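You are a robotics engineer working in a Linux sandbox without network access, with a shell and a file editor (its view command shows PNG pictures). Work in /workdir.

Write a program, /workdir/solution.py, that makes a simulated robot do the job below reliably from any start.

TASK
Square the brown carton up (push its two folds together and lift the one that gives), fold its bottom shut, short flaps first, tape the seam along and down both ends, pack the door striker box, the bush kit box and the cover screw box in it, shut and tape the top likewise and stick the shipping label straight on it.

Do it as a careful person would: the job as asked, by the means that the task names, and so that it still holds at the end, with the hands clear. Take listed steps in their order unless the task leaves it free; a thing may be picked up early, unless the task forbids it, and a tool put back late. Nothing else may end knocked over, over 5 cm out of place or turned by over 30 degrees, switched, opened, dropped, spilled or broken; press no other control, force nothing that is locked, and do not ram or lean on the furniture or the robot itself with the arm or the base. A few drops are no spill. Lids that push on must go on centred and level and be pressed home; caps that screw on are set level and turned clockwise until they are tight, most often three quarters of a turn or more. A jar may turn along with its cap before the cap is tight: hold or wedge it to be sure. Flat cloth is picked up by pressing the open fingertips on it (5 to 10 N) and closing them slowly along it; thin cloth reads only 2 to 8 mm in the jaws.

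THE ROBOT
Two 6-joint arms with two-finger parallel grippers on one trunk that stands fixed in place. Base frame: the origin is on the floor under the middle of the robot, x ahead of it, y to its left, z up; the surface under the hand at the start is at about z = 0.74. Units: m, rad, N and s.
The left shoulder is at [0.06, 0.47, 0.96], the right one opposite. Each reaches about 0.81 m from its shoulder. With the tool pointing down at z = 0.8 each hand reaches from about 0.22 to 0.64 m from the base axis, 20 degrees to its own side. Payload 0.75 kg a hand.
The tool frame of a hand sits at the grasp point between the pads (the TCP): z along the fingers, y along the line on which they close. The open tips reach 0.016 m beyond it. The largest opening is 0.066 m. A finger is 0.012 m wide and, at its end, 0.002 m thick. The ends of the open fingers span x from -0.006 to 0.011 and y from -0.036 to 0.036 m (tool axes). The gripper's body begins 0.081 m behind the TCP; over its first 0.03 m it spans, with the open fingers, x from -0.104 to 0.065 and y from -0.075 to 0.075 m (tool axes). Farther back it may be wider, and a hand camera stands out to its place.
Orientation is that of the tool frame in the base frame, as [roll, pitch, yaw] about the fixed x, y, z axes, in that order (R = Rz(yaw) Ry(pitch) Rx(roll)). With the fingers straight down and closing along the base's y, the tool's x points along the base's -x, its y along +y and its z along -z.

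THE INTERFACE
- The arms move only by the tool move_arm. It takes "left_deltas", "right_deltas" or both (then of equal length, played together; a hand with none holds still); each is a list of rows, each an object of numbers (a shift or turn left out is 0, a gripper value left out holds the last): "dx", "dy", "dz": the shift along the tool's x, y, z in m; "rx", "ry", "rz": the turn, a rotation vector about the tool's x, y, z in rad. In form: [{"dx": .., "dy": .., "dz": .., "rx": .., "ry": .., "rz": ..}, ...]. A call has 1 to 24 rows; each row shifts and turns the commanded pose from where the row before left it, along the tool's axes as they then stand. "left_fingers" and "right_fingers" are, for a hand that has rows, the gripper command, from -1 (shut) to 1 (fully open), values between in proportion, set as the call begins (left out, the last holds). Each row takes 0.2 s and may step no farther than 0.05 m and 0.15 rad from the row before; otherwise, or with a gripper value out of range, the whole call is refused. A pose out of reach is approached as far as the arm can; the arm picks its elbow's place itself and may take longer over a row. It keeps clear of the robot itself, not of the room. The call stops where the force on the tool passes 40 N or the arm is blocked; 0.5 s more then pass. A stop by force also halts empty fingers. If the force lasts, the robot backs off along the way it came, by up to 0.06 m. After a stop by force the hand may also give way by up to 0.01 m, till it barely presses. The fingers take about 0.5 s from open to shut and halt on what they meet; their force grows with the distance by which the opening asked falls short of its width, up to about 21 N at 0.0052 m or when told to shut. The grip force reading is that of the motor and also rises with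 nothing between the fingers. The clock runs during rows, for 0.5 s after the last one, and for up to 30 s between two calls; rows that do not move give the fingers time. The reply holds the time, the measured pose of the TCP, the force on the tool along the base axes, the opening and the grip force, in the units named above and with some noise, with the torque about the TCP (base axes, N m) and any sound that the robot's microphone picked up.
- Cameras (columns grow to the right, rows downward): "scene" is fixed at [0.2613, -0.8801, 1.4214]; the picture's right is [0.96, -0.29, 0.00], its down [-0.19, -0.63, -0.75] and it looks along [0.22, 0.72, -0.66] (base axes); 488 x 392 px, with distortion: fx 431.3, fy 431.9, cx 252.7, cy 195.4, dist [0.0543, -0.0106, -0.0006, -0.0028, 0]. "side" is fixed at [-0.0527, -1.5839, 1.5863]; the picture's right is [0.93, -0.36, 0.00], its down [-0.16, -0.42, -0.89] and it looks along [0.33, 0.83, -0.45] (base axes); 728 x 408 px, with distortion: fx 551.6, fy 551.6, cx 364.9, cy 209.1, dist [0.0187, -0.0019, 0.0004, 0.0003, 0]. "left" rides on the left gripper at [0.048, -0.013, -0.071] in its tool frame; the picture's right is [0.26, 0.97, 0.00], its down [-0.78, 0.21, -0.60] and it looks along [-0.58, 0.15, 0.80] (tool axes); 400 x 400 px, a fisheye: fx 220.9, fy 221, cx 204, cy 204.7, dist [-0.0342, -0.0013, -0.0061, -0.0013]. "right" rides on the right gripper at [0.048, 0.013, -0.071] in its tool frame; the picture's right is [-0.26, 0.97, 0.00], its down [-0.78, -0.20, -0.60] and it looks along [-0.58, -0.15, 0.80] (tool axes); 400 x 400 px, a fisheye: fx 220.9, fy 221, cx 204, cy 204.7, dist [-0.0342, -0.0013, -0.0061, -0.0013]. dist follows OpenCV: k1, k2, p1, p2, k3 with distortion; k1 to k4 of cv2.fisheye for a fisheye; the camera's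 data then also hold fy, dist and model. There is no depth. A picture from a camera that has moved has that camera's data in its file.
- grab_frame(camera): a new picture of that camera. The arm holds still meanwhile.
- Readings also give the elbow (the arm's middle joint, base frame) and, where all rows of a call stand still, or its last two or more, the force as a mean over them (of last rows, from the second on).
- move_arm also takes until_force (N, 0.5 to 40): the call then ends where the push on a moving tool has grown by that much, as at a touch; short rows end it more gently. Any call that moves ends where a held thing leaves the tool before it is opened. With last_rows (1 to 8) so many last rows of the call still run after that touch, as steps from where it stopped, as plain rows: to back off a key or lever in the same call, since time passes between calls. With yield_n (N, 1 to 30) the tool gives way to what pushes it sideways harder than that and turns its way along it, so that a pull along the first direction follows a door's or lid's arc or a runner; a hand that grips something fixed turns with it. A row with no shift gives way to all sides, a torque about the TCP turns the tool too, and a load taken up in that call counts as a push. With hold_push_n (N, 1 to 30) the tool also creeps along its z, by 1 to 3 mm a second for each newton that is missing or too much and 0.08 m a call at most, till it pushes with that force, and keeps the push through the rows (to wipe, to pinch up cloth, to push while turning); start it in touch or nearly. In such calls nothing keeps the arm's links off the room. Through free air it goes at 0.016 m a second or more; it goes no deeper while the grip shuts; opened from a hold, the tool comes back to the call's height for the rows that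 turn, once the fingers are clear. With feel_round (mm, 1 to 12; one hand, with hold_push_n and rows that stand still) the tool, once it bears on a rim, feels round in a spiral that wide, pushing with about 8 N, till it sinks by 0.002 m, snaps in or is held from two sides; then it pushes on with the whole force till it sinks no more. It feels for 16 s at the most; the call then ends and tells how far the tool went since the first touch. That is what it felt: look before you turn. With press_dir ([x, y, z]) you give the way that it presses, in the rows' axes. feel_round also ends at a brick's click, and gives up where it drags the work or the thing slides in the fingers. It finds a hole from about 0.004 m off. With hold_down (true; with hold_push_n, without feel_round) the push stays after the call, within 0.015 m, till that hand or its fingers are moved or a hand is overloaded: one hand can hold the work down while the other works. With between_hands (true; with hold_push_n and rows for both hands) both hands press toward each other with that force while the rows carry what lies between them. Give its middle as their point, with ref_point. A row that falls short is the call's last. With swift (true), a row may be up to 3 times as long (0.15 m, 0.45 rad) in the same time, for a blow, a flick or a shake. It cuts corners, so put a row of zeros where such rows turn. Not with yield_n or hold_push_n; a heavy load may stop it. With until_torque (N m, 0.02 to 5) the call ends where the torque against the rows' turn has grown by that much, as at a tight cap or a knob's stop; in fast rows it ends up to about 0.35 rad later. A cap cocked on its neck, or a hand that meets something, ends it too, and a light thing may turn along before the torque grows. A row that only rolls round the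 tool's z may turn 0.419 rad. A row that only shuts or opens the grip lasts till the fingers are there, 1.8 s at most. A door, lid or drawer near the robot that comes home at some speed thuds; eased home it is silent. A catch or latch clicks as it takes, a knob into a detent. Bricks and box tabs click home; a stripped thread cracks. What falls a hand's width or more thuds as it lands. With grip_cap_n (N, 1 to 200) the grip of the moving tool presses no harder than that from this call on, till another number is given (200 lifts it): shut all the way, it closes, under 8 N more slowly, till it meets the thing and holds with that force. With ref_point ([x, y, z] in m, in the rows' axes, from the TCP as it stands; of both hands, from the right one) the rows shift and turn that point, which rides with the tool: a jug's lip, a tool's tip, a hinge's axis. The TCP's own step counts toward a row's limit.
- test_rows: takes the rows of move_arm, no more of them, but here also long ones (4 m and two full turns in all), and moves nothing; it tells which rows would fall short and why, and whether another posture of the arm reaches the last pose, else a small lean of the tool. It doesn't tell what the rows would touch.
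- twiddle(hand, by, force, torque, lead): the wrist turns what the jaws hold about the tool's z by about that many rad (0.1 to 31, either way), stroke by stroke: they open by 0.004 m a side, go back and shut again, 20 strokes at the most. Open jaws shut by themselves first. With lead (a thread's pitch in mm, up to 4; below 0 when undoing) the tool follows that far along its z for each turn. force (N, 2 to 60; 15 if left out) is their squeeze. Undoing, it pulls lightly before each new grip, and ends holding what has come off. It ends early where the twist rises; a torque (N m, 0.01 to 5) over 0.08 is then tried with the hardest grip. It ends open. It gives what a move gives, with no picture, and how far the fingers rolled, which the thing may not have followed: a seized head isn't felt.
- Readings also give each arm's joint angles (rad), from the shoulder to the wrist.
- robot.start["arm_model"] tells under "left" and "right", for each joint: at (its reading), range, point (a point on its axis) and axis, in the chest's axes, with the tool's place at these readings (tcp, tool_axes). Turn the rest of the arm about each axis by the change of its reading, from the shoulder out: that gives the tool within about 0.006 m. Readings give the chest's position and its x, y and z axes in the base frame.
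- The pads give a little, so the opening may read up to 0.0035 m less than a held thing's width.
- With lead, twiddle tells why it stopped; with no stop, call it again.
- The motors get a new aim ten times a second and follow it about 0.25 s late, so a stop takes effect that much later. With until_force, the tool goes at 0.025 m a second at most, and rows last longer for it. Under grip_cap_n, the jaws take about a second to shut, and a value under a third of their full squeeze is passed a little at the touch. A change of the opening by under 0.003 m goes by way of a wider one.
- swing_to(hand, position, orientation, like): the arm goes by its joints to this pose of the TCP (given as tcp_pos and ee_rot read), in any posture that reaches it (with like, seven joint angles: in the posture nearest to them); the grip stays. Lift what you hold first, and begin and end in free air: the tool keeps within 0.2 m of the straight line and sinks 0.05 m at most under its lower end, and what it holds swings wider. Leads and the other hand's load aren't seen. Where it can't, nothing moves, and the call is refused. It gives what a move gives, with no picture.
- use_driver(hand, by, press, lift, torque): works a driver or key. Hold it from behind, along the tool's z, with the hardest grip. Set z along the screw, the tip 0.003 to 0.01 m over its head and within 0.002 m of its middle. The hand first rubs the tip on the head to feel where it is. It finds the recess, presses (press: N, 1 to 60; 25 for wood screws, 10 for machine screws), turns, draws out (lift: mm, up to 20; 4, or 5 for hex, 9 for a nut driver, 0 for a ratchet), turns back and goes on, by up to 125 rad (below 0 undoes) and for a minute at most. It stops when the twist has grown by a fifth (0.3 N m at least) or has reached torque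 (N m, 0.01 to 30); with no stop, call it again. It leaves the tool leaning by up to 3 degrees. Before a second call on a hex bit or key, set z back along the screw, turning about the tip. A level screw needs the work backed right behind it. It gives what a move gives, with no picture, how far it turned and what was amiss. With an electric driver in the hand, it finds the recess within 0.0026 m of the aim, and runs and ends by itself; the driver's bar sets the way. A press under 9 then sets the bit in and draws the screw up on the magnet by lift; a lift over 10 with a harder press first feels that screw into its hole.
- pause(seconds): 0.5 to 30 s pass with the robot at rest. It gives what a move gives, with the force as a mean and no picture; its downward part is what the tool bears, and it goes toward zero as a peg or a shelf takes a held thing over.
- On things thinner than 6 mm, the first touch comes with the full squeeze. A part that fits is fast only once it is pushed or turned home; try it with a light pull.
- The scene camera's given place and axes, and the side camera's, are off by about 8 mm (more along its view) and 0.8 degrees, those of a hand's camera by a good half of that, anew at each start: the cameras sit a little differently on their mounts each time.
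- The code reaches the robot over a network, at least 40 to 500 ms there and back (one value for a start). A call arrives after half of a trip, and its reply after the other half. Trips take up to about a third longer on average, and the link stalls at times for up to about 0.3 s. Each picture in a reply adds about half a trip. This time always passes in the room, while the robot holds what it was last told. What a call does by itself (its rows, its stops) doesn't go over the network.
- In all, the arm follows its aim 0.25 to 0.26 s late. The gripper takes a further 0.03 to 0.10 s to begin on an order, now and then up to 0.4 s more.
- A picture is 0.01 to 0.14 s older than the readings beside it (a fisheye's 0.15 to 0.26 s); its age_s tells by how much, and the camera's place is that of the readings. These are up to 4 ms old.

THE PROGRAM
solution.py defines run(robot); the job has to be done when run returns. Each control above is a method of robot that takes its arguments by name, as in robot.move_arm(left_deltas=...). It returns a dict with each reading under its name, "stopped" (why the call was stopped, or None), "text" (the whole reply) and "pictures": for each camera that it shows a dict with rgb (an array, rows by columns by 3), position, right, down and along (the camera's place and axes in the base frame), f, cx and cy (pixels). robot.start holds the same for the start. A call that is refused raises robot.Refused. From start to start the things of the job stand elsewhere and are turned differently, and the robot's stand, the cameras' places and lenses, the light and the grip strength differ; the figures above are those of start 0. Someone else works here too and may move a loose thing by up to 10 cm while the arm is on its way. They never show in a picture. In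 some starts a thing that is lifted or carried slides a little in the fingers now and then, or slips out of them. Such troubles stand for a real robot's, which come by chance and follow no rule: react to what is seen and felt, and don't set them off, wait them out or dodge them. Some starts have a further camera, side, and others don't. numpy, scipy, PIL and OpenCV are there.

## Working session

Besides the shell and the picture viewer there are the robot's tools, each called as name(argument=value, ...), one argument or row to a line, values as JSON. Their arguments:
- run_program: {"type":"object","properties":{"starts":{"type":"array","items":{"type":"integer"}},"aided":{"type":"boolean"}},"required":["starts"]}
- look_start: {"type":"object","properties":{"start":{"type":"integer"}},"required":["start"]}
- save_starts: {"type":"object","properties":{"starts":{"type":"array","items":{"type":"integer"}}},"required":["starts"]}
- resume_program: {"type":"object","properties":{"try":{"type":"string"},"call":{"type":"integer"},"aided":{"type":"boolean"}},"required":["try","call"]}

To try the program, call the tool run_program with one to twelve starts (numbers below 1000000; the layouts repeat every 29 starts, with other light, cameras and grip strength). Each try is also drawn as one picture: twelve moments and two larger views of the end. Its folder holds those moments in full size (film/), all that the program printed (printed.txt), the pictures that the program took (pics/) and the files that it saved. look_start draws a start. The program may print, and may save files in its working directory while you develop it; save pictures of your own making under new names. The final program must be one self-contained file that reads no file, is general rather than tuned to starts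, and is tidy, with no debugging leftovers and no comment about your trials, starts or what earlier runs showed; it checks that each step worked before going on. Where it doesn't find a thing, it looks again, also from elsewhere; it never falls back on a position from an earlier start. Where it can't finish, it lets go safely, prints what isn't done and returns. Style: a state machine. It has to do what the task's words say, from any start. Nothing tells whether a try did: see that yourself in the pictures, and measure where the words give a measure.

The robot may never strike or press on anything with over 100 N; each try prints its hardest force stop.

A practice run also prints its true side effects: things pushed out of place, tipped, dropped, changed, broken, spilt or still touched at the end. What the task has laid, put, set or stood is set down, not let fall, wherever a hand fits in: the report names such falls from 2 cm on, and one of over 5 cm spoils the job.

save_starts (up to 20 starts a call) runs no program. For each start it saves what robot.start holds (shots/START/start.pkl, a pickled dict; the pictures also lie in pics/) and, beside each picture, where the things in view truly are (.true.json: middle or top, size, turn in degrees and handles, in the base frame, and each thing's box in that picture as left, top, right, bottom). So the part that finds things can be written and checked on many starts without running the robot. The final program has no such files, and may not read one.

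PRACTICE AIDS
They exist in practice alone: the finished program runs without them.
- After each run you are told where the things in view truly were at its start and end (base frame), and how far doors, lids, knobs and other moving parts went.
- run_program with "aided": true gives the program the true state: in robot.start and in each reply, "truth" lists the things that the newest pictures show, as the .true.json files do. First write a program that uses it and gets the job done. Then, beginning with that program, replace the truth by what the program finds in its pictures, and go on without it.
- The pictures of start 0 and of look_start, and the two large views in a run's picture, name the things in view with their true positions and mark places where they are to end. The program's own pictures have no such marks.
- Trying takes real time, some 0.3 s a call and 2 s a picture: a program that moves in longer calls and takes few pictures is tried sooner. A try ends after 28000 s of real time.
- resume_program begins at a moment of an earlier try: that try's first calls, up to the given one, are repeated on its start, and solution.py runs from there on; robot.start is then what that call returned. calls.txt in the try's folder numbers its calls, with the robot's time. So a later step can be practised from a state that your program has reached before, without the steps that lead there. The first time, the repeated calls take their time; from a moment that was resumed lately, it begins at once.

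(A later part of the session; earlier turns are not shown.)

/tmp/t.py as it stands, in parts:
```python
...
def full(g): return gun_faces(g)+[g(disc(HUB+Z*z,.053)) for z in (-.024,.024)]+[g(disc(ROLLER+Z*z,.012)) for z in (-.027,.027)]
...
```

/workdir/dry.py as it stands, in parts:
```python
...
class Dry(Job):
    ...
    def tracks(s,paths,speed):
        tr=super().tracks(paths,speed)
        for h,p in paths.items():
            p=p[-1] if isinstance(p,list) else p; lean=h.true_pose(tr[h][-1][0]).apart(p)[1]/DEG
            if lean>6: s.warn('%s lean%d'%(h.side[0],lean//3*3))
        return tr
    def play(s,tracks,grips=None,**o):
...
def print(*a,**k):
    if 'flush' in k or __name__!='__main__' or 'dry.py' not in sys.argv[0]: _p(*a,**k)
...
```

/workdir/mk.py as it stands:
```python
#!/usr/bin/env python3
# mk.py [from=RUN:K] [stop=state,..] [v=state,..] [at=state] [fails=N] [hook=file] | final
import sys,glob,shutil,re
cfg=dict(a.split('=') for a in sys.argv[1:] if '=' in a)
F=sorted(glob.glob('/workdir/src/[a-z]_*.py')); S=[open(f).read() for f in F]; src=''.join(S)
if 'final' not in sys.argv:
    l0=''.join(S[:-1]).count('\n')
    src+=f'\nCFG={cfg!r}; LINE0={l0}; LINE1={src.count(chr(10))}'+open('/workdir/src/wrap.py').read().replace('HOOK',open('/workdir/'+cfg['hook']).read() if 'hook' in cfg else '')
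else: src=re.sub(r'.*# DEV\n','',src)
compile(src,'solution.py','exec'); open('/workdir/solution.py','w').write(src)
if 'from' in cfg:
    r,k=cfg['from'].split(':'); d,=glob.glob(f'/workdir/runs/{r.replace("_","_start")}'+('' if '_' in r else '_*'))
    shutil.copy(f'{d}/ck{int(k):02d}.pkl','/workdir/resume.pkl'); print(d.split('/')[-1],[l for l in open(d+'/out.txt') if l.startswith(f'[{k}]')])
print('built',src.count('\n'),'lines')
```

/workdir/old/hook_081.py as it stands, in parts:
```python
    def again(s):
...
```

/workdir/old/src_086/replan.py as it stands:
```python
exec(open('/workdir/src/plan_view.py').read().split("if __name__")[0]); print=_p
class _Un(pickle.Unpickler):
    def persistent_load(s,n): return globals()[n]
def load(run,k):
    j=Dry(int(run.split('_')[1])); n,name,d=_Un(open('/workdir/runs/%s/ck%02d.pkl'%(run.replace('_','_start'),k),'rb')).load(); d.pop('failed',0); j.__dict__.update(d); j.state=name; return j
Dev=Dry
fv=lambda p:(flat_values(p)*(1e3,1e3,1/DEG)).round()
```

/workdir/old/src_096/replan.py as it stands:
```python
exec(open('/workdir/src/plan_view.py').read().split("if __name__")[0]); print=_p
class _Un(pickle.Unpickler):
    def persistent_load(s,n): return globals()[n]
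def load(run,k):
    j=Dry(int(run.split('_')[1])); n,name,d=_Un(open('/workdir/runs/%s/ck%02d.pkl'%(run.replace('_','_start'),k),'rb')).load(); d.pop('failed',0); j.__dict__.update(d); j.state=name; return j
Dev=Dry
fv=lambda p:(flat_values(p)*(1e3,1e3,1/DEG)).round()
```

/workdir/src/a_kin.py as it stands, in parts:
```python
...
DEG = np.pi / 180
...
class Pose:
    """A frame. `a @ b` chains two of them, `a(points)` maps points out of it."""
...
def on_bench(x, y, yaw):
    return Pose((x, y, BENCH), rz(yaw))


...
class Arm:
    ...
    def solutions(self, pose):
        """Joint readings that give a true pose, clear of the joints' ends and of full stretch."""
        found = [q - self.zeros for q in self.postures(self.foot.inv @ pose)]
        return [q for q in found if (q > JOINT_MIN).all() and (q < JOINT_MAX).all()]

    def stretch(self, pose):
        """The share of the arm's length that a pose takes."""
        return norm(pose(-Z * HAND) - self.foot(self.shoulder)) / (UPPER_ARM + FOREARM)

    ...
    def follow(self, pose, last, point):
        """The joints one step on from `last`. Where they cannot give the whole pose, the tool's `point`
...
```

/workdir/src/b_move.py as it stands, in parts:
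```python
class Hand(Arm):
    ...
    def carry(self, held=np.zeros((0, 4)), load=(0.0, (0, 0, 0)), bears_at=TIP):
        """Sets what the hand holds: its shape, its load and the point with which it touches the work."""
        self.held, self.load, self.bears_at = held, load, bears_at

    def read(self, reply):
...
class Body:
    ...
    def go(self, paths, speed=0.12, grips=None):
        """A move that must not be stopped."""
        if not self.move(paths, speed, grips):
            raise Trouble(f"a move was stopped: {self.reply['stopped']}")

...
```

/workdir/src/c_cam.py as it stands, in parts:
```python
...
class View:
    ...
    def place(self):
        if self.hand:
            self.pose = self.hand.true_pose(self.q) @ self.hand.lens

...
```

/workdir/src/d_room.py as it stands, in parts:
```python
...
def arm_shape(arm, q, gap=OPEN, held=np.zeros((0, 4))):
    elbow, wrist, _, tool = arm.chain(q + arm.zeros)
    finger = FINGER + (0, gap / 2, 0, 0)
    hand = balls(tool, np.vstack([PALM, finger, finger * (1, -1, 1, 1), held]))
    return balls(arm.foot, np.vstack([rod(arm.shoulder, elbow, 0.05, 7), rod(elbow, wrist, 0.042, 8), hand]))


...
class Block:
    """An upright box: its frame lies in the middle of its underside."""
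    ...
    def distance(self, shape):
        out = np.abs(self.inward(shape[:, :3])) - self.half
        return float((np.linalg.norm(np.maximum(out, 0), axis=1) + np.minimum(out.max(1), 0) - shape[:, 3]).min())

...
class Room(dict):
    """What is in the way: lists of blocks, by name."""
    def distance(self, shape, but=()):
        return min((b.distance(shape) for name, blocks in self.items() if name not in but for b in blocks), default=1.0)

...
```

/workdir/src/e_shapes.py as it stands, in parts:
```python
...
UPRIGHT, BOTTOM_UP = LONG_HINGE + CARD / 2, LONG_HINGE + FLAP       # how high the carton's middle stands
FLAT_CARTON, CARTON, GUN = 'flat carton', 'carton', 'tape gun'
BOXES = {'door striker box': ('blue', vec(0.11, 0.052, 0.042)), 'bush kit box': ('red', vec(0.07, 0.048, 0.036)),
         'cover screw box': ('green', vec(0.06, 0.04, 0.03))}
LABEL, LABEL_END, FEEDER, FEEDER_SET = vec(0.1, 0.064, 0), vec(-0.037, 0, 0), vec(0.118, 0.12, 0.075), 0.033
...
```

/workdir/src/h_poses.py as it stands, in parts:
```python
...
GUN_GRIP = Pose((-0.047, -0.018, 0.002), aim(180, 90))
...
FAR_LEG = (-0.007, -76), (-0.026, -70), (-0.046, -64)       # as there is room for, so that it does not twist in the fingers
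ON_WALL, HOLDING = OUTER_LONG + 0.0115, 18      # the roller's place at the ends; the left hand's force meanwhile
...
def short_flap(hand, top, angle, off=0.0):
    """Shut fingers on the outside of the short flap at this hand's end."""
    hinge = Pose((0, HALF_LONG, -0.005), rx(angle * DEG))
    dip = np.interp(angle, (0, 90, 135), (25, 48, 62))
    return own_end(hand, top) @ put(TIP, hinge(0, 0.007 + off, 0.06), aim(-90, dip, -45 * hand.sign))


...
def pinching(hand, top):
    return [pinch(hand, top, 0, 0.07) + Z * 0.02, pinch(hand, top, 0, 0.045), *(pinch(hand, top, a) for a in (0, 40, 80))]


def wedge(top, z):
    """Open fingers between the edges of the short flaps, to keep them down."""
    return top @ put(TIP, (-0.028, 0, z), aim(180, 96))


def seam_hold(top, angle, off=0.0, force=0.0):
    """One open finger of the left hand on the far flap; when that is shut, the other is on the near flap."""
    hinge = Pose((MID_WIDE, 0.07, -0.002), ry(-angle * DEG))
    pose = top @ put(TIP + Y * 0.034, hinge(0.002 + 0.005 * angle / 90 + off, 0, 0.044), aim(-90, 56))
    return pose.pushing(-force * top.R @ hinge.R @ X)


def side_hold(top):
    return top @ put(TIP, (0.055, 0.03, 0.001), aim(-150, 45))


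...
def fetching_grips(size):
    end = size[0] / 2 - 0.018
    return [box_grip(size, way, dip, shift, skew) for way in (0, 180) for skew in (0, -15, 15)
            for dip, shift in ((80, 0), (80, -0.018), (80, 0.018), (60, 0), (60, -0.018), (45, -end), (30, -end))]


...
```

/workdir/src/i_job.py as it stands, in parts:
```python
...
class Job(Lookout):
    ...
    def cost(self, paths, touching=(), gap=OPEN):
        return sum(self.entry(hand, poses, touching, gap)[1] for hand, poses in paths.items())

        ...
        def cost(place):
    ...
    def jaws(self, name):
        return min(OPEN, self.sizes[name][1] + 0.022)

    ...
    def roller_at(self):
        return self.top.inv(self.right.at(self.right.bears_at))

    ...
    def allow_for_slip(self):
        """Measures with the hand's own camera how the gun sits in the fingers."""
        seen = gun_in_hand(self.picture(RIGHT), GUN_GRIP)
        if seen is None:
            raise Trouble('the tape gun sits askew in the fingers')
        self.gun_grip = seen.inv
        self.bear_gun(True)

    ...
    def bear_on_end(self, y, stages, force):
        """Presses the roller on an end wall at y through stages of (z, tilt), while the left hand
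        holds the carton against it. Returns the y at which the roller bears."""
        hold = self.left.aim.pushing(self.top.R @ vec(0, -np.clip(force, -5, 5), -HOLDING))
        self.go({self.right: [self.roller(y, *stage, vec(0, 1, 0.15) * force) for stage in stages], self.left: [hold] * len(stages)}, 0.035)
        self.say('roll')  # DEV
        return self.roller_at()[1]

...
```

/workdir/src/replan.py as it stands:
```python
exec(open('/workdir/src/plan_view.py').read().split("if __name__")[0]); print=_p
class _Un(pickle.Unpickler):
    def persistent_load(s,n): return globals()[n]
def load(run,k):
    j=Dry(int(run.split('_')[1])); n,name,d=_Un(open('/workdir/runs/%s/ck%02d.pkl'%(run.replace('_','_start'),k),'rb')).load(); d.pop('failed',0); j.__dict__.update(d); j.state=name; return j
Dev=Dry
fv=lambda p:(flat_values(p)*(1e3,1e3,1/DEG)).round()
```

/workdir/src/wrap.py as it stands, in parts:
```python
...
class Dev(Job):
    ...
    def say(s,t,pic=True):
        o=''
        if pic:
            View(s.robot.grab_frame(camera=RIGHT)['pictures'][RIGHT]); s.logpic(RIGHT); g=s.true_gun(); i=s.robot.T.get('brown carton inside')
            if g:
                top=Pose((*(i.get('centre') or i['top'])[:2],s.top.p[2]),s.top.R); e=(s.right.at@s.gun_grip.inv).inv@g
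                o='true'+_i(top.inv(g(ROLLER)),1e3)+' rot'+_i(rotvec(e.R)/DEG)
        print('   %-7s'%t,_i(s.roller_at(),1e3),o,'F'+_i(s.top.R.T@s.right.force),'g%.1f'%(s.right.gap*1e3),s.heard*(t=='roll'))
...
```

View /workdir/runs/098_start68/film.png

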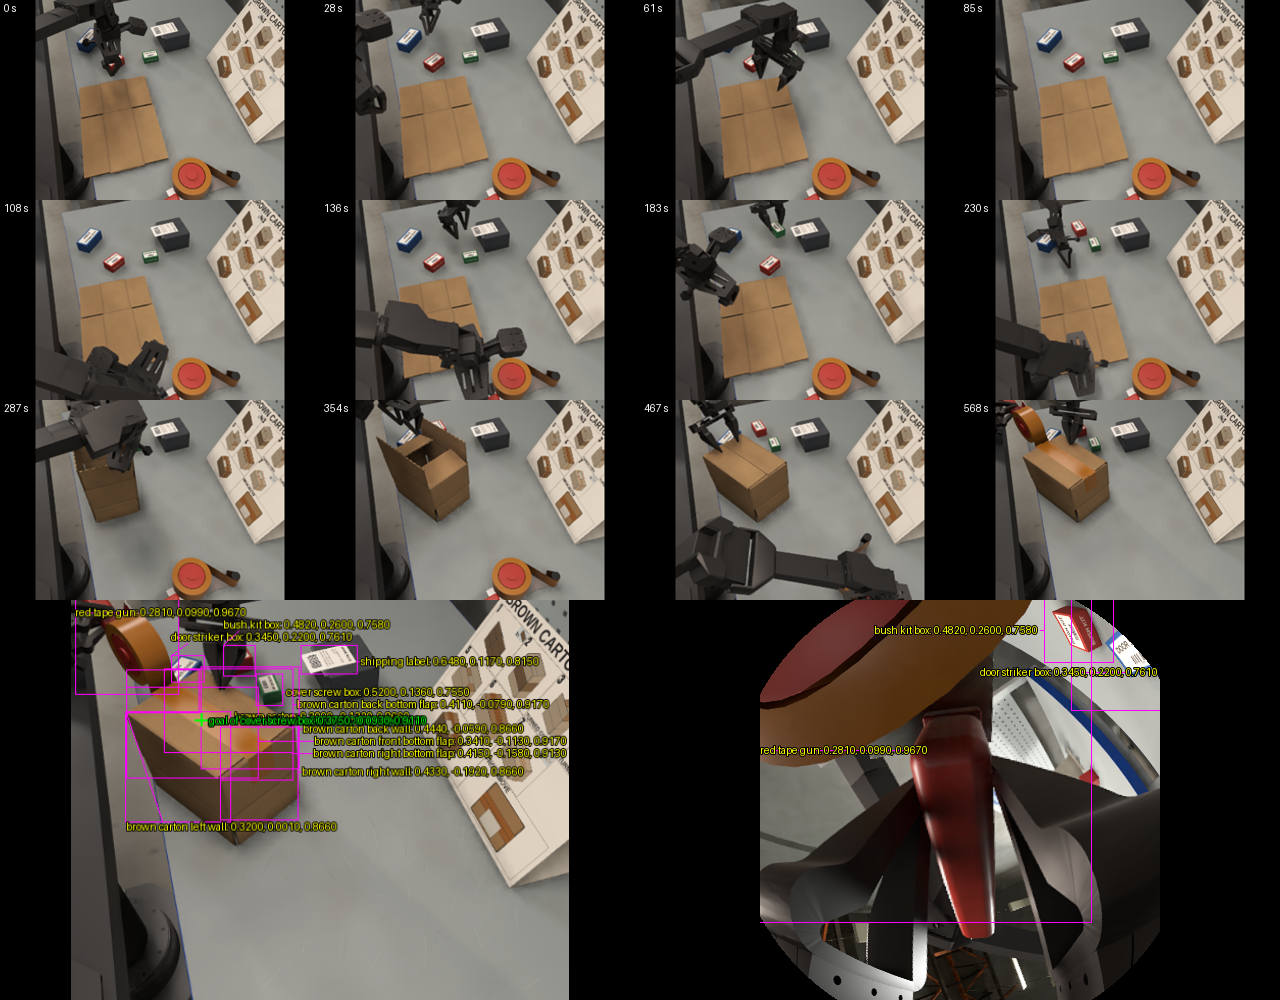

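```bash
cd /workdir && cat > hook.py <<'E'
    def tape_far_end(self):
        right, roller, wall, level = self.right, self.roller, ON_WALL, FAR_LEG[0][1]
        z=self.roller_at()[2]+0.004
        self.heard=''
        self.go({right: [roller(0.103, z, -5), roller(0.103, z, level)]}, 0.06)
        self.say('roll'); self.heard=''
        self.allow_for_slip()
        self.go({right: [roller(0.117, 0.014, level), roller(wall+0.001, 0.007, level), roller(wall + 0.001, -0.002, level)]}, 0.03)
        self.say('roll')
        for z in (-0.008,-0.014,-0.022,-0.03,-0.038,-0.046):
            self.heard=''
            self.bear_on_end(wall, [(z,np.interp(z,(-0.046,-0.007),(-64,-76)))], -6)
        return self.cut_tape
E
./mk.py from=097_68:20 hook=hook.py stop=turn_over,recover
```

```text
097_start68 ['[20] tape_far_end #334 t536 r511\n']
built 2553 lines
```

resume_program(
  try="097_start68",
  call=334,
  aided=true,
)

```text
start 68: the program ran to its end; ended at 604 s after 55 calls; force stops 0; side effects: none; picture: runs/099_start68/film.png
truly, at the start (base frame, m): brown carton middle [0.377, -0.143, 0.742], turned -95.0 degrees; door striker box middle [0.345, 0.22, 0.761], turned -132.0 degrees; brown carton inside top [0.333, -0.139, 0.818], turned -95.0 degrees; bush kit box middle [0.414, 0.053, 0.758], turned 33.0 degrees; cover screw box middle [0.561, 0.041, 0.755], turned -4.0 degrees; shipping label middle [0.648, 0.117, 0.815], turned -89.0 degrees; brown carton left wall middle [0.38, -0.108, 0.748], turned to 2.0 degrees (shut 90.0, open 0.0); brown carton left top flap middle [0.465, -0.115, 0.748], turned to 0.0 degrees (shut 90.0, open 0.0); brown carton front top flap middle [0.466, -0.15, 0.742], turned to 0.0 degrees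 (shut 90.0, open 0.0); brown carton left bottom flap middle [0.295, -0.101, 0.748], turned to 0.0 degrees (shut 90.0, open 0.0); brown carton front bottom flap middle [0.289, -0.136, 0.742], turned to 0.0 degrees (shut 90.0, open 0.0); brown carton back wall middle [0.365, -0.292, 0.751], turned to 178.0 degrees (shut 90.0, open 0.0); brown carton back top flap middle [0.453, -0.3, 0.751], turned to 0.0 degrees (shut 90.0, open 0.0); brown carton back bottom flap middle [0.276, -0.285, 0.751], turned to 0.0 degrees (shut 90.0, open 0.0); brown carton right wall middle [0.362, -0.328, 0.744], turned to 2.0 degrees (shut 90.0, open 0.0); brown carton right top flap middle [0.447, -0.335, 0.744], turned to -0.0 degrees (shut 90.0, open 0.0)
truly, at the end (base frame, m): brown carton middle [0.308, -0.128, 0.866], turned -60.0 degrees; door striker box middle [0.345, 0.22, 0.761], turned -132.0 degrees; brown carton inside top [0.375, -0.089, 0.911], turned -60.0 degrees; bush kit box middle [0.482, 0.26, 0.758], turned -82.0 degrees; cover screw box middle [0.52, 0.136, 0.755], turned -90.0 degrees; shipping label middle [0.648, 0.117, 0.815], turned -89.0 degrees; brown carton left wall middle [0.32, 0.005, 0.866], turned to 87.7 degrees (shut 90.0, open 0.0); brown carton right wall middle [0.433, -0.188, 0.866], turned to 87.7 degrees (shut 90.0, open 0.0); brown carton right bottom flap middle [0.415, -0.155, 0.913], turned to 90.0 degrees (shut 90.0, open 0.0); brown carton left bottom flap middle [0.338, -0.029, 0.913], turned to 90.0 degrees (shut 90.0, open 0.0); brown carton left top flap middle [0.32, 0.005, 0.782], turned to 0.0 degrees (shut 90.0, open 0.0); brown carton right top flap middle [0.433, -0.188, 0.782], turned to -0.0 degrees (shut 90.0, open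 0.0); brown carton back bottom flap middle [0.411, -0.075, 0.917], turned to 90.3 degrees (shut 90.0, open 0.0); brown carton front bottom flap middle [0.341, -0.109, 0.917], turned to 90.2 degrees (shut 90.0, open 0.0); brown carton back wall middle [0.444, -0.055, 0.866], turned to 92.3 degrees (shut 90.0, open 0.0); brown carton front top flap middle [0.309, -0.128, 0.778], turned to 1.2 degrees (shut 90.0, open 0.0)
truly, parts that move: brown carton left wall turns from 90 (shut) to 0 (open) degrees: 2 at the start, 2 to 87.7 on the way, 87.7 at the end; brown carton left top flap turns from 90 (shut) to 0 (open) degrees: 0 at the start, 0 to 0 on the way, 0 at the end; brown carton front top flap turns from 90 (shut) to 0 (open) degrees: 0 at the start, 0 to 1.8 on the way, 1.2 at the end; brown carton left bottom flap turns from 90 (shut) to 0 (open) degrees: 0 at the start, 0 to 90 on the way, 90 at the end; brown carton front bottom flap turns from 90 (shut) to 0 (open) degrees: 0 at the start, 0 to 90.3 on the way, 90.2 at the end; brown carton back wall turns from 90 (shut) to 0 (open) degrees: 178 at the start, 92.3 to 178 on the way, 92.3 at the end; brown carton back top flap turns from 90 (shut) to 0 (open) degrees: 0 at the start, -0.9 to 0 on the way, -0.2 at the end; brown carton back bottom flap turns from 90 (shut) to 0 (open) degrees: 0 at the start, 0 to 90.3 on the way, 90.3 at the end
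```

```bash
cd /workdir && cat runs/099*/out.txt | cut -c1-160; ./tapes.py 099
```

```text
[20] tape_far_end #334 t536 r0
   roll    (4,103,11) true(-6,105,13) rot(1,-4,-1) F(-5,-8,-3) g21.8  rip
   in hand 0.82 [ 1.7 -1.3  0.1 -0.6 -2.   0.1]
   roll    (4,125,-3) true(2,126,-3) rot(1,-1,-1) F(-1,-2,-3) g21.8 
   roll    (5,121,-7) true(2,123,-7) rot(1,-2,-1) F(0,3,-2) g21.8  rip
   roll    (8,120,-16) true(6,124,-22) rot(1,-1,-2) F(4,10,-5) g22.1 
   roll    (8,118,-29) true(5,123,-35) rot(0,-1,-3) F(4,10,-7) g22.3 
   roll    (7,117,-36) true(4,123,-42) rot(1,-1,-3) F(5,11,-8) g22.3 
   roll    (7,116,-45) true(5,122,-51) rot(1,-1,-3) F(5,11,-7) g22.4 
   roll    (8,116,-52) true(5,124,-59) rot(1,-2,-4) F(5,9,-6) g22.4 
[21] cut_tape #352 t551 r21
  #353 L590 r(265,94,1043)e(15,-4,-4)F(0,9,-6)g22.6 l(411,-29,931)e(1,0,5)F(2,-2,16)g3.8 heard: snap
   roll    (8,116,-51) true(7,127,-55) rot(2,-1,-4) F(4,8,-6) g22.6  snap
   roll    (3,140,-45) true(1,152,-49) rot(1,-1,-4) F(-3,-5,-3) g22.6  snap
[22] lay_gun_down #356 t556 r27
   in hand 1.0 [ 3.4 -1.8 -0.1 -0.2 -2.   0.4]
  #366 measure tape gun True (575,-561) 76 err (3,4)0.0
[23] check_tape #366 t579 r51
  #375 carton True (376,-90) 29.9 op92 (90,90,91,90) | T yaw-60 tilt90 bbf=90.3 fbf=90.2 ftf=1.2 in[0.375,-0.089,0.911] lbf=90 lw=87.7 rbf=90 rw=87.7
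   taped 21 52 56
   taped 21 26 28
   taped 21 1 2
check_tape: the tape has a gap
   at Trouble [('check_tape', 704)]
  #387 T yaw-60 tilt90 bbf=90.3 fbf=90.2 ftf=1.2 in[0.375,-0.089,0.911] lbf=90 lw=87.7 rbf=90 rw=87.7
[24] trouble #387
[25] recover #387 t603 r72
  #389 T yaw-60 tilt90 bbf=90.3 fbf=90.2 ftf=1.2 in[0.375,-0.089,0.911] lbf=90 lw=87.7 rbf=90 rw=87.7
END t603 r73 left: 7
```

View /workdir/v/m.png

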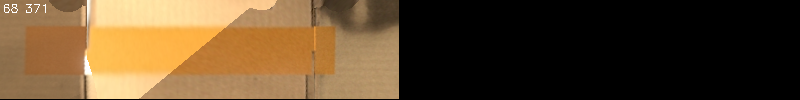

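```bash
cd /workdir && export OMP_NUM_THREADS=1 OPENBLAS_NUM_THREADS=1 && sed -n '/^PALM/,/^$/p;/^FINGER =/p' src/d_room.py; sed -n '/def clearance/,/def route/p' src/d_room.py; cat > /tmp/a.py <<'E'
import sys; sys.argv=['x']
exec(open('/workdir/src/replan.py').read())
j=load('097_68',20); L,R=j.both
for n in (CARTON,*BOXES,'label'): j.room[n]=[]
j.gun_grip=GUN_GRIP; stand=j.room['stand']
def clear(p,q0):
    q=R.follow(p,q0,R.bears_at)
    return q
for middle in (UPRIGHT,BOTTOM_UP):
  j.middle=middle
  for x,y,h in ([(0.375,-0.09,30)]+list(product((0.40,0.43,0.46),(-0.09,-0.12),(15,22,30))) if middle==UPRIGHT else [(0.375,-0.09,30)]):
    j.places[CARTON]=on_bench(x,y,h*DEG); top=j.top; R.carry()
    c=[j.cost({hd:[short_flap(hd,top,0,0.035)]+[short_flap(hd,top,a) for a in (0,60,133)]}) for hd in j.both]
    c+=[j.cost({hd:pinching(hd,top)}) for hd in j.both]+[j.cost({R:[wedge(top,.12),wedge(top,0)]}),j.cost({L:[seam_hold(top,35,.03)+Z*.03,seam_hold(top,90),side_hold(top)]})]
    o=[]
    for t in (-64,-72,-80,-88):
        qs=[q for q in R.solutions(j.roller(ON_WALL,-0.044,t)) if q[4]<0]
        o.append(round(1e3*min(b.distance(arm_shape(R,qs[0],0.02)[10:]) for b in stand)) if qs else None)
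    print(x,y,h,np.round(c,1),o,'q',qs and qs[0].round(2),'st %.2f'%R.stretch(j.roller(ON_WALL+.03,0.02,-80)))
E
timeout 500 python3 /tmp/a.py
```

```text
PALM = np.array([(-0.002, y, -0.084, 0.022) for y in (-0.056, -0.028, 0, 0.028, 0.056)] + [
    (-0.013, 0, -0.113, 0.03), (-0.095, 0, -0.114, 0.032), (0.05, 0, -0.079, 0.024), (0, 0, -0.15, 0.036)])
FINGER = np.array([(0.0025, 0.002, 0.008, 0.008), (0.003, 0.008, -0.015, 0.014), (0.003, 0.016, -0.045, 0.024)])
FINGER = np.array([(0.0025, 0.002, 0.008, 0.008), (0.003, 0.008, -0.015, 0.014), (0.003, 0.016, -0.045, 0.024)])

    def clearance(self, hand, q, others=None, touching=(), gap=None):
        """How far an arm is from the room, itself and the shape `others`; its fingers may touch some things."""
        shape = self.shape(hand, q, gap)
        gaps = [self.room.distance(shape[PAST_ELBOW], touching), between(shape[PAST_WRIST], shape[UPPER]) + 0.02,
                between(shape[PAST_WRIST], shape[FORE]) + 0.045]
        gaps += [block.distance(shape[TO_PALM]) + 0.015 for name in touching for block in self.room.get(name, [])]
        return min(gaps + ([] if others is None else [between(shape, others)]))

    def entry(self, hand, poses, touching=(), gap=None, least=0.003):
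        """The best posture in which to begin a path, and its cost: infinite if the path cannot be followed."""
        best = None, np.inf
        for start in hand.solutions(poses[0]) if max(map(hand.stretch, poses)) < 1.02 else []:
            track, lean = hand.rehearse(start, poses, hand.bears_at) or (None, 0)
            if track is not None:
                room = min(self.clearance(hand, q, None, touching, gap) for q in [*track[::2], track[-1]])
                cost = 0.1 * np.abs(start - hand.goal).sum() + 0.2 * np.abs(np.diff(track, axis=0)).sum() + 30 * lean \
                    + 200 * max(0, 0.015 - room) + 3 * max(0, 0.3 - np.abs(track[:, 4]).min())
                if room > least and cost < best[1]:
                    best = start, cost
        return best

    def route(self, hand, goal, others):
0.375 -0.09 30 [2.2 1.1 2.9 1.2 0.8 2.5] [10, -16, -42, None] q [] st 0.94
0.4 -0.09 15 [3.6 1.1 1.3 1.2 0.8 inf] [None, None, None, None] q [] st 1.08
0.4 -0.09 22 [7.3 1.1 1.3 1.2 0.8 inf] [12, None, None, None] q [] st 1.02
0.4 -0.09 30 [3.  1.1 1.2 1.2 0.8 2.1] [10, -16, -42, None] q [] st 0.94
0.4 -0.12 15 [4.2 1.1 1.3 1.2 0.8 inf] [32, None, None, None] q [] st 1.03
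0.4 -0.12 22 [7.4 1.1 1.3 1.2 0.8 inf] [12, -11, None, None] q [] st 0.97
0.4 -0.12 30 [1.8 1.2 1.2 1.3 0.8 2.9] [10, -16, -42, -47] q [ 1.57  1.11  1.19  1.17 -1.2  -2.29] st 0.89
0.43 -0.09 15 [3.2 1.1 1.3 1.2 0.8 inf] [None, None, None, None] q [] st 1.09
0.43 -0.09 22 [5.9 1.1 1.3 1.2 0.8 inf] [31, None, None, None] q [] st 1.02
0.43 -0.09 30 [4.4 1.2 1.2 1.3 0.8 3.3] [11, -14, -19, None] q [] st 0.94
0.43 -0.12 15 [3.7 1.1 1.3 1.2 0.8 inf] [39, None, None, None] q [] st 1.04
0.43 -0.12 22 [6.9 1.1 1.3 1.2 0.8 inf] [31, 17, None, None] q [] st 0.97
0.43 -0.12 30 [3.5 1.2 1.2 1.3 0.8 inf] [11, -14, -19, -33] q [ 1.51  1.11  1.18  1.13 -1.16 -2.27] st 0.89
0.46 -0.09 15 [3.  1.1 1.3 1.2 0.8 inf] [None, None, None, None] q [] st 1.09
0.46 -0.09 22 [4.9 1.1 1.3 1.3 0.9 inf] [39, None, None, None] q [] st 1.03
0.46 -0.09 30 [6.7 1.2 1.2 2.1 0.9 inf] [28, 14, -7, None] q [] st 0.95
0.46 -0.12 15 [3.3 1.1 1.3 1.2 0.8 inf] [None, None, None, None] q [] st 1.05
0.46 -0.12 22 [6.4 1.1 1.3 1.3 0.8 inf] [39, 17, None, None] q [] st 0.98
0.46 -0.12 30 [5.7 1.2 1.2 1.4 0.8 inf] [28, 14, -7, -33] q [ 1.45  1.12  1.16  1.09 -1.12 -2.26] st 0.90
0.375 -0.09 30 [2.3 1.1 1.3 1.2 0.8 1.5] [83, 58, 31, 4] q [ 1.61  1.03  1.04  1.29 -1.17 -2.52] st 0.95
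```

```bash
cd /workdir && python3 - <<'E'
s=open('hook.py').read()
s=s.replace("for z in (-0.008,-0.014,-0.022,-0.03,-0.038,-0.046):","for z,f in ((-0.005,6),(-0.008,9),(-0.012,11),(-0.018,11),(-0.026,11)):").replace("))], -6)","))], -f)")
open('hook.py','w').write(s)
E
./mk.py from=097_68:20 hook=hook.py stop=turn_over,recover
```

```text
097_start68 ['[20] tape_far_end #334 t536 r511\n']
built 2553 lines
```

resume_program(
  try="097_start68",
  call=334,
  aided=true,
)

```text
start 68: the program ran to its end; ended at 604 s after 55 calls; force stops 0; side effects: none; picture: runs/100_start68/film.png
truly, at the start (base frame, m): brown carton middle [0.377, -0.143, 0.742], turned -95.0 degrees; door striker box middle [0.345, 0.22, 0.761], turned -132.0 degrees; brown carton inside top [0.333, -0.139, 0.818], turned -95.0 degrees; bush kit box middle [0.414, 0.053, 0.758], turned 33.0 degrees; cover screw box middle [0.561, 0.041, 0.755], turned -4.0 degrees; shipping label middle [0.648, 0.117, 0.815], turned -89.0 degrees; brown carton left wall middle [0.38, -0.108, 0.748], turned to 2.0 degrees (shut 90.0, open 0.0); brown carton left top flap middle [0.465, -0.115, 0.748], turned to 0.0 degrees (shut 90.0, open 0.0); brown carton front top flap middle [0.466, -0.15, 0.742], turned to 0.0 degrees (shut 90.0, open 0.0); brown carton left bottom flap middle [0.295, -0.101, 0.748], turned to 0.0 degrees (shut 90.0, open 0.0); brown carton front bottom flap middle [0.289, -0.136, 0.742], turned to 0.0 degrees (shut 90.0, open 0.0); brown carton back wall middle [0.365, -0.292, 0.751], turned to 178.0 degrees (shut 90.0, open 0.0); brown carton back top flap middle [0.453, -0.3, 0.751], turned to 0.0 degrees (shut 90.0, open 0.0); brown carton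 back bottom flap middle [0.276, -0.285, 0.751], turned to 0.0 degrees (shut 90.0, open 0.0); brown carton right wall middle [0.362, -0.328, 0.744], turned to 2.0 degrees (shut 90.0, open 0.0); brown carton right top flap middle [0.447, -0.335, 0.744], turned to -0.0 degrees (shut 90.0, open 0.0)
truly, at the end (base frame, m): brown carton middle [0.308, -0.128, 0.866], turned -60.0 degrees; door striker box middle [0.345, 0.22, 0.761], turned -132.0 degrees; brown carton inside top [0.375, -0.089, 0.911], turned -60.0 degrees; bush kit box middle [0.482, 0.26, 0.758], turned -82.0 degrees; cover screw box middle [0.52, 0.136, 0.755], turned -90.0 degrees; shipping label middle [0.648, 0.117, 0.815], turned -89.0 degrees; brown carton left wall middle [0.32, 0.005, 0.866], turned to 87.7 degrees (shut 90.0, open 0.0); brown carton right wall middle [0.433, -0.188, 0.866], turned to 87.7 degrees (shut 90.0, open 0.0); brown carton right bottom flap middle [0.415, -0.155, 0.913], turned to 90.0 degrees (shut 90.0, open 0.0); brown carton left bottom flap middle [0.338, -0.029, 0.913], turned to 90.0 degrees (shut 90.0, open 0.0); brown carton left top flap middle [0.32, 0.005, 0.782], turned to 0.0 degrees (shut 90.0, open 0.0); brown carton right top flap middle [0.432, -0.188, 0.782], turned to -0.0 degrees (shut 90.0, open 0.0); brown carton back bottom flap middle [0.411, -0.075, 0.917], turned to 90.3 degrees (shut 90.0, open 0.0); brown carton front bottom flap middle [0.341, -0.109, 0.917], turned to 90.2 degrees (shut 90.0, open 0.0); brown carton back wall middle [0.444, -0.055, 0.866], turned to 92.3 degrees (shut 90.0, open 0.0); brown carton front top flap middle [0.309, -0.127, 0.778], turned to 1.2 degrees (shut 90.0, open 0.0)
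truly, parts that move: brown carton left wall turns from 90 (shut) to 0 (open) degrees: 2 at the start, 2 to 87.7 on the way, 87.7 at the end; brown carton left top flap turns from 90 (shut) to 0 (open) degrees: 0 at the start, 0 to 0 on the way, 0 at the end; brown carton front top flap turns from 90 (shut) to 0 (open) degrees: 0 at the start, 0 to 1.8 on the way, 1.2 at the end; brown carton left bottom flap turns from 90 (shut) to 0 (open) degrees: 0 at the start, 0 to 90 on the way, 90 at the end; brown carton front bottom flap turns from 90 (shut) to 0 (open) degrees: 0 at the start, 0 to 90.3 on the way, 90.2 at the end; brown carton back wall turns from 90 (shut) to 0 (open) degrees: 178 at the start, 92.3 to 178 on the way, 92.3 at the end; brown carton back top flap turns from 90 (shut) to 0 (open) degrees: 0 at the start, -0.9 to 0 on the way, -0.1 at the end; brown carton back bottom flap turns from 90 (shut) to 0 (open) degrees: 0 at the start, 0 to 90.3 on the way, 90.3 at the end
```

```bash
cd /workdir && cat runs/100*/out.txt | cut -c1-120 | head -14; ./tapes.py 100
```

```text
[20] tape_far_end #334 t536 r0
   roll    (4,103,11) true(-5,105,13) rot(2,-3,0) F(-5,-8,-3) g21.8  rip
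   in hand 0.84 [ 1.8 -1.4  0.2 -0.3 -1.7  0.1]
   roll    (4,126,-1) true(-1,126,-1) rot(0,-2,0) F(0,0,-1) g21.8 
   roll    (6,121,-6) true(1,123,-8) rot(0,-2,-1) F(0,3,-2) g22.0  rip
   roll    (8,116,-8) true(6,124,-23) rot(0,-1,-6) F(-2,2,-2) g22.9 
   roll    (11,110,-15) true(10,124,-40) rot(0,-1,-9) F(5,9,-4) g23.8 
   roll    (11,108,-26) true(11,124,-51) rot(0,-1,-9) F(4,12,-7) g23.9 
   roll    (11,107,-32) true(11,123,-56) rot(1,-1,-9) F(5,11,-8) g23.8 
[21] cut_tape #350 t550 r21
   roll    (10,112,-49) true(9,139,-60) rot(-1,0,-9) F(4,7,-7) g23.9 
  #353 L590 r(270,85,1051)e(24,-8,-2)F(0,8,-4)g23.9 l(411,-29,931)e(1,0,5)F(1,-1,17)g3.8 heard: snap
   roll    (14,112,-49) true(12,140,-57) rot(-1,-1,-9) F(4,7,-4) g23.9  snap
   roll    (3,145,-44) true(3,175,-53) rot(1,-1,-9) F(-4,-6,-3) g23.9  snap
```

View /workdir/v/m.png

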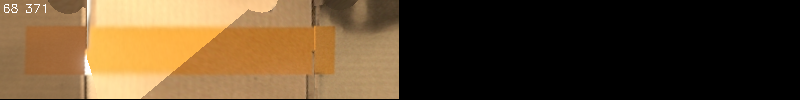

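```bash
cd /workdir && cat > hook.py <<'E'
    def tape_far_end(self):
        right, roller, wall, level = self.right, self.roller, ON_WALL, FAR_LEG[0][1]
        z=self.roller_at()[2]+0.004
        self.heard=''
        self.go({right: [roller(0.103, z, -5), roller(0.103, z, level)]}, 0.06)
        self.say('roll'); self.heard=''
        self.allow_for_slip()
        self.go({right: [roller(0.117, 0.014, level), roller(wall+0.001, 0.007, level), roller(wall + 0.001, -0.002, level)]}, 0.03)
        self.heard=''
        self.bear_on_end(wall, [FAR_LEG[0]], -5)
        for stage in ((-0.024,-72),(-0.044,-65)):
            self.heard=''
            for d,o in ((0.012,0.015),(0.025,0.02),(0.04,0.025)):
                self.go({right: roller(wall + d, *stage)}, 0.06)
                self.play(self.tracks({right: [roller(wall-o, *stage),roller(wall+0.005, *stage)]}, 0.5))
                print(d,o,end=''); self.say('roll')
                if 'rip' in self.heard: break
        return self.cut_tape
E
./mk.py from=097_68:20 hook=hook.py stop=turn_over,recover
```

```text
097_start68 ['[20] tape_far_end #334 t536 r511\n']
built 2558 lines
```

resume_program(
  try="097_start68",
  call=334,
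  aided=true,
)

```text
start 68: the program ran to its end; ended at 575 s after 43 calls; force stops 0; side effects: sp carton back bottom is still touched; sp gun is still touched; picture: runs/101_start68/film.png
truly, at the start (base frame, m): brown carton middle [0.377, -0.143, 0.742], turned -95.0 degrees; door striker box middle [0.345, 0.22, 0.761], turned -132.0 degrees; brown carton inside top [0.333, -0.139, 0.818], turned -95.0 degrees; bush kit box middle [0.414, 0.053, 0.758], turned 33.0 degrees; cover screw box middle [0.561, 0.041, 0.755], turned -4.0 degrees; shipping label middle [0.648, 0.117, 0.815], turned -89.0 degrees; brown carton left wall middle [0.38, -0.108, 0.748], turned to 2.0 degrees (shut 90.0, open 0.0); brown carton left top flap middle [0.465, -0.115, 0.748], turned to 0.0 degrees (shut 90.0, open 0.0); brown carton front top flap middle [0.466, -0.15, 0.742], turned to 0.0 degrees (shut 90.0, open 0.0); brown carton left bottom flap middle [0.295, -0.101, 0.748], turned to 0.0 degrees (shut 90.0, open 0.0); brown carton front bottom flap middle [0.289, -0.136, 0.742], turned to 0.0 degrees (shut 90.0, open 0.0); brown carton back wall middle [0.365, -0.292, 0.751], turned to 178.0 degrees (shut 90.0, open 0.0); brown carton back top flap middle [0.453, -0.3, 0.751], turned to 0.0 degrees (shut 90.0, open 0.0); brown carton back bottom flap middle [0.276, -0.285, 0.751], turned to 0.0 degrees (shut 90.0, open 0.0); brown carton right wall middle [0.362, -0.328, 0.744], turned to 2.0 degrees (shut 90.0, open 0.0); brown carton right top flap middle [0.447, -0.335, 0.744], turned to -0.0 degrees (shut 90.0, open 0.0)
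truly, at the end (base frame, m): brown carton middle [0.309, -0.132, 0.866], turned -59.0 degrees; door striker box middle [0.345, 0.22, 0.761], turned -132.0 degrees; brown carton inside top [0.375, -0.093, 0.911], turned -59.0 degrees; bush kit box middle [0.482, 0.26, 0.758], turned -82.0 degrees; cover screw box middle [0.52, 0.136, 0.755], turned -90.0 degrees; shipping label middle [0.648, 0.117, 0.815], turned -89.0 degrees; brown carton back bottom flap middle [0.411, -0.079, 0.917], turned to 90.3 degrees (shut 90.0, open 0.0); brown carton left bottom flap middle [0.338, -0.033, 0.913], turned to 90.0 degrees (shut 90.0, open 0.0); brown carton back wall middle [0.444, -0.059, 0.866], turned to 92.3 degrees (shut 90.0, open 0.0); red tape gun middle [0.251, 0.135, 1.014], turned -61.0 degrees; brown carton front bottom flap middle [0.342, -0.113, 0.917], turned to 90.2 degrees (shut 90.0, open 0.0); brown carton left wall middle [0.32, 0.001, 0.866], turned to 87.7 degrees (shut 90.0, open 0.0); brown carton right bottom flap middle [0.415, -0.159, 0.913], turned to 90.0 degrees (shut 90.0, open 0.0); brown carton back top flap middle [0.444, -0.059, 0.778], turned to -0.6 degrees (shut 90.0, open 0.0); brown carton right wall middle [0.433, -0.192, 0.866], turned to 87.7 degrees (shut 90.0, open 0.0); brown carton front top flap middle [0.31, -0.132, 0.778], turned to 1.4 degrees (shut 90.0, open 0.0)
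truly, parts that move: brown carton left wall turns from 90 (shut) to 0 (open) degrees: 2 at the start, 2 to 87.7 on the way, 87.7 at the end; brown carton left top flap turns from 90 (shut) to 0 (open) degrees: 0 at the start, 0 to 0 on the way, 0 at the end; brown carton front top flap turns from 90 (shut) to 0 (open) degrees: 0 at the start, 0 to 1.8 on the way, 1.4 at the end; brown carton left bottom flap turns from 90 (shut) to 0 (open) degrees: 0 at the start, 0 to 90 on the way, 90 at the end; brown carton front bottom flap turns from 90 (shut) to 0 (open) degrees: 0 at the start, 0 to 90.3 on the way, 90.2 at the end; brown carton back wall turns from 90 (shut) to 0 (open) degrees: 178 at the start, 92.3 to 178 on the way, 92.3 at the end; brown carton back top flap turns from 90 (shut) to 0 (open) degrees: 0 at the start, -0.9 to 0 on the way, -0.6 at the end; brown carton back bottom flap turns from 90 (shut) to 0 (open) degrees: 0 at the start, 0 to 90.3 on the way, 90.3 at the end
```

```bash
cd /workdir && cat runs/101*/out.txt | cut -c1-120 | head -16; ./tapes.py 101
```

```text
[20] tape_far_end #334 t536 r0
   roll    (4,103,11) true(-5,105,13) rot(2,-3,0) F(-5,-8,-3) g21.8  rip
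   in hand 0.82 [ 1.8 -1.4  0.3 -0.4 -1.8  0.1]
   roll    (6,122,-6) true(2,123,-7) rot(0,-2,-1) F(0,2,-2) g21.8  rip
0.012 0.015   roll    (5,129,-23) true(0,133,-25) rot(0,-2,-1) F(-4,-8,-2) g21.8 
0.025 0.02   roll    (6,128,-23) true(1,135,-29) rot(0,-1,-3) F(-5,-8,-3) g22.4 
0.04 0.025   roll    (3,128,-28) true(-2,142,-43) rot(1,-1,-6) F(-2,-4,-4) g22.9 
0.012 0.015   roll    (4,130,-42) true(1,139,-57) rot(0,-1,-5) F(-4,-7,-4) g22.8 
0.025 0.02   roll    (4,129,-42) true(2,138,-57) rot(1,0,-5) F(-4,-7,-3) g22.9 
0.04 0.025   roll    (4,130,-45) true(2,142,-64) rot(0,0,-7) F(-4,-5,-2) g23.3 
[21] cut_tape #359 t561 r36
   roll    (10,114,-48) true(9,133,-61) rot(1,-1,-7) F(4,7,-6) g23.2 
   roll    (13,117,-46) true(11,136,-57) rot(0,-1,-7) F(4,9,-5) g23.2 
   roll    (5,152,-44) true(3,171,-54) rot(0,-1,-7) F(-4,-6,-4) g23.2 
   roll    (5,182,-43) true(4,201,-55) rot(0,0,-7) F(-3,-7,-3) g23.2 
   roll    (5,223,-42) true(4,242,-54) rot(1,-1,-7) F(-3,-9,-4) g23.2 Traceback (most recent call last):
  File "/workdir/./tapes.py", line 22, in <module>
    show(ims,3 if len(ims)>8 else 2)
    ~~~~^^^^^^^^^^^^^^^^^^^^^^^^^^^^
  File "<string>", line 20, in show
ValueError: max() iterable argument is empty
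```

View /workdir/v/m.png

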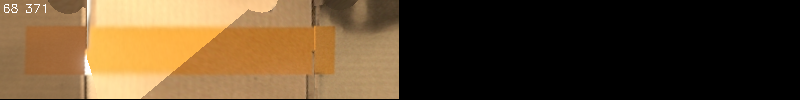

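```bash
cd /workdir
export OMP_NUM_THREADS=1 OPENBLAS_NUM_THREADS=1 && sed -n '/^class Block/,/^FURNITURE/p' src/d_room.py; grep -n "\.move(\|\.play(\|start_afresh" src/[d-i]_*.py; sed -n '/def let_go/,/def recover/p' src/i_job.py; cat > /tmp/a.py <<'E'
import sys; sys.argv=['x']
exec(open('/workdir/src/replan.py').read())
for k in (2,5):
    j=load('097_113',k); name='bush kit box'; place=j.places[name]; full=j.room['label']
    for lab in (full,[full[0],Block(j.places['label']@Pose((-0.035,0,0.06)),(0.03,LABEL[1],0.015))]):
      j.room['label']=lab; j.room=Room(dict(j.room))
      for h in j.both:
        c=[j.cost({h:[place@g+Z*.06,place@g]},['bench',name],j.jaws(name)) for g in fetching_grips(j.sizes[name])]
        print(k,h.side,[(i//21,i//7%3,i%7,round(x,1)) for i,x in enumerate(c) if x<99])
E
python3 /tmp/a.py | sed 's/np.float64//g'
```

```text
class Block:
    """An upright box: its frame lies in the middle of its underside."""

    def __init__(self, frame, size):
        self.frame, self.half = frame, np.array(size) / 2
        self.inward = (frame + Z * self.half[2]).inv

    def distance(self, shape):
        out = np.abs(self.inward(shape[:, :3])) - self.half
        return float((np.linalg.norm(np.maximum(out, 0), axis=1) + np.minimum(out.max(1), 0) - shape[:, 3]).min())

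    def footprint(self):
        xs, ys = np.meshgrid(*(np.linspace(-h, h, int(h / 0.01) + 2) for h in self.half[:2]))
        return balls(self.frame, np.c_[xs.ravel(), ys.ravel(), np.tile((0.015, 0), (xs.size, 1))])


class Room(dict):
    """What is in the way: lists of blocks, by name."""

    def distance(self, shape, but=()):
        return min((b.distance(shape) for name, blocks in self.items() if name not in but for b in blocks), default=1.0)

    def space(self, block, but=()):
        """How far a block that stands on the bench is from the things round it."""
        return self.distance(block.footprint(), ('bench', *but))


FURNITURE = {'bench': [Block(Pose((0.62, 0, 0)), (0.8, 3, BENCH))],
src/d_room.py:139:            return self.play({hand: [(step,) for step in self.steps(hand, [hand.goal, q], 0.5)]})
src/d_room.py:151:        went = all(self.play({hand: track}) if leg is None else self.swing(hand, *track[-1]) for leg, track in stretches)
src/i_job.py:399:        self.move({hand: path[-5:-3] for hand, path in paths.items()}, 0.04)       # a stop means that the carton is down
src/i_job.py:400:        self.move({hand: path[-3:] for hand, path in paths.items()}, 0.055)
src/i_job.py:561:        if not self.play({right: [(q,) for q in fine[np.diff(bends, append=np.inf) != 0]]}):
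src/i_job.py:756:        self.move({left: down}, 0.03)
src/i_job.py:856:        self.move({hand: hand.aim.pushing() for hand in hands})
src/i_job.py:859:        self.move({hand: hand.aim @ Pose(-Z * 0.045) + Z * 0.02 for hand in hands}, 0.05)
    def let_go(self, hands):
        """Puts a box back that is still held, and takes some hands off the work."""
        if self.box_in_hand and self.box_in_hand[0].gap > 0.02:
            self.set_down(*self.box_in_hand)
        self.move({hand: hand.aim.pushing() for hand in hands})
        for hand in hands:
            self.release(hand, min(hand.gap + 0.02, OPEN))
        self.move({hand: hand.aim @ Pose(-Z * 0.045) + Z * 0.02 for hand in hands}, 0.05)
        self.grip({hand: OPEN for hand in hands})

    def recover(self):
2 left []
2 right [(0, 1, 5, (2.2))]
2 left []
2 right [(0, 1, 5, (2.2))]
5 left []
5 right []
5 left []
5 right []
```

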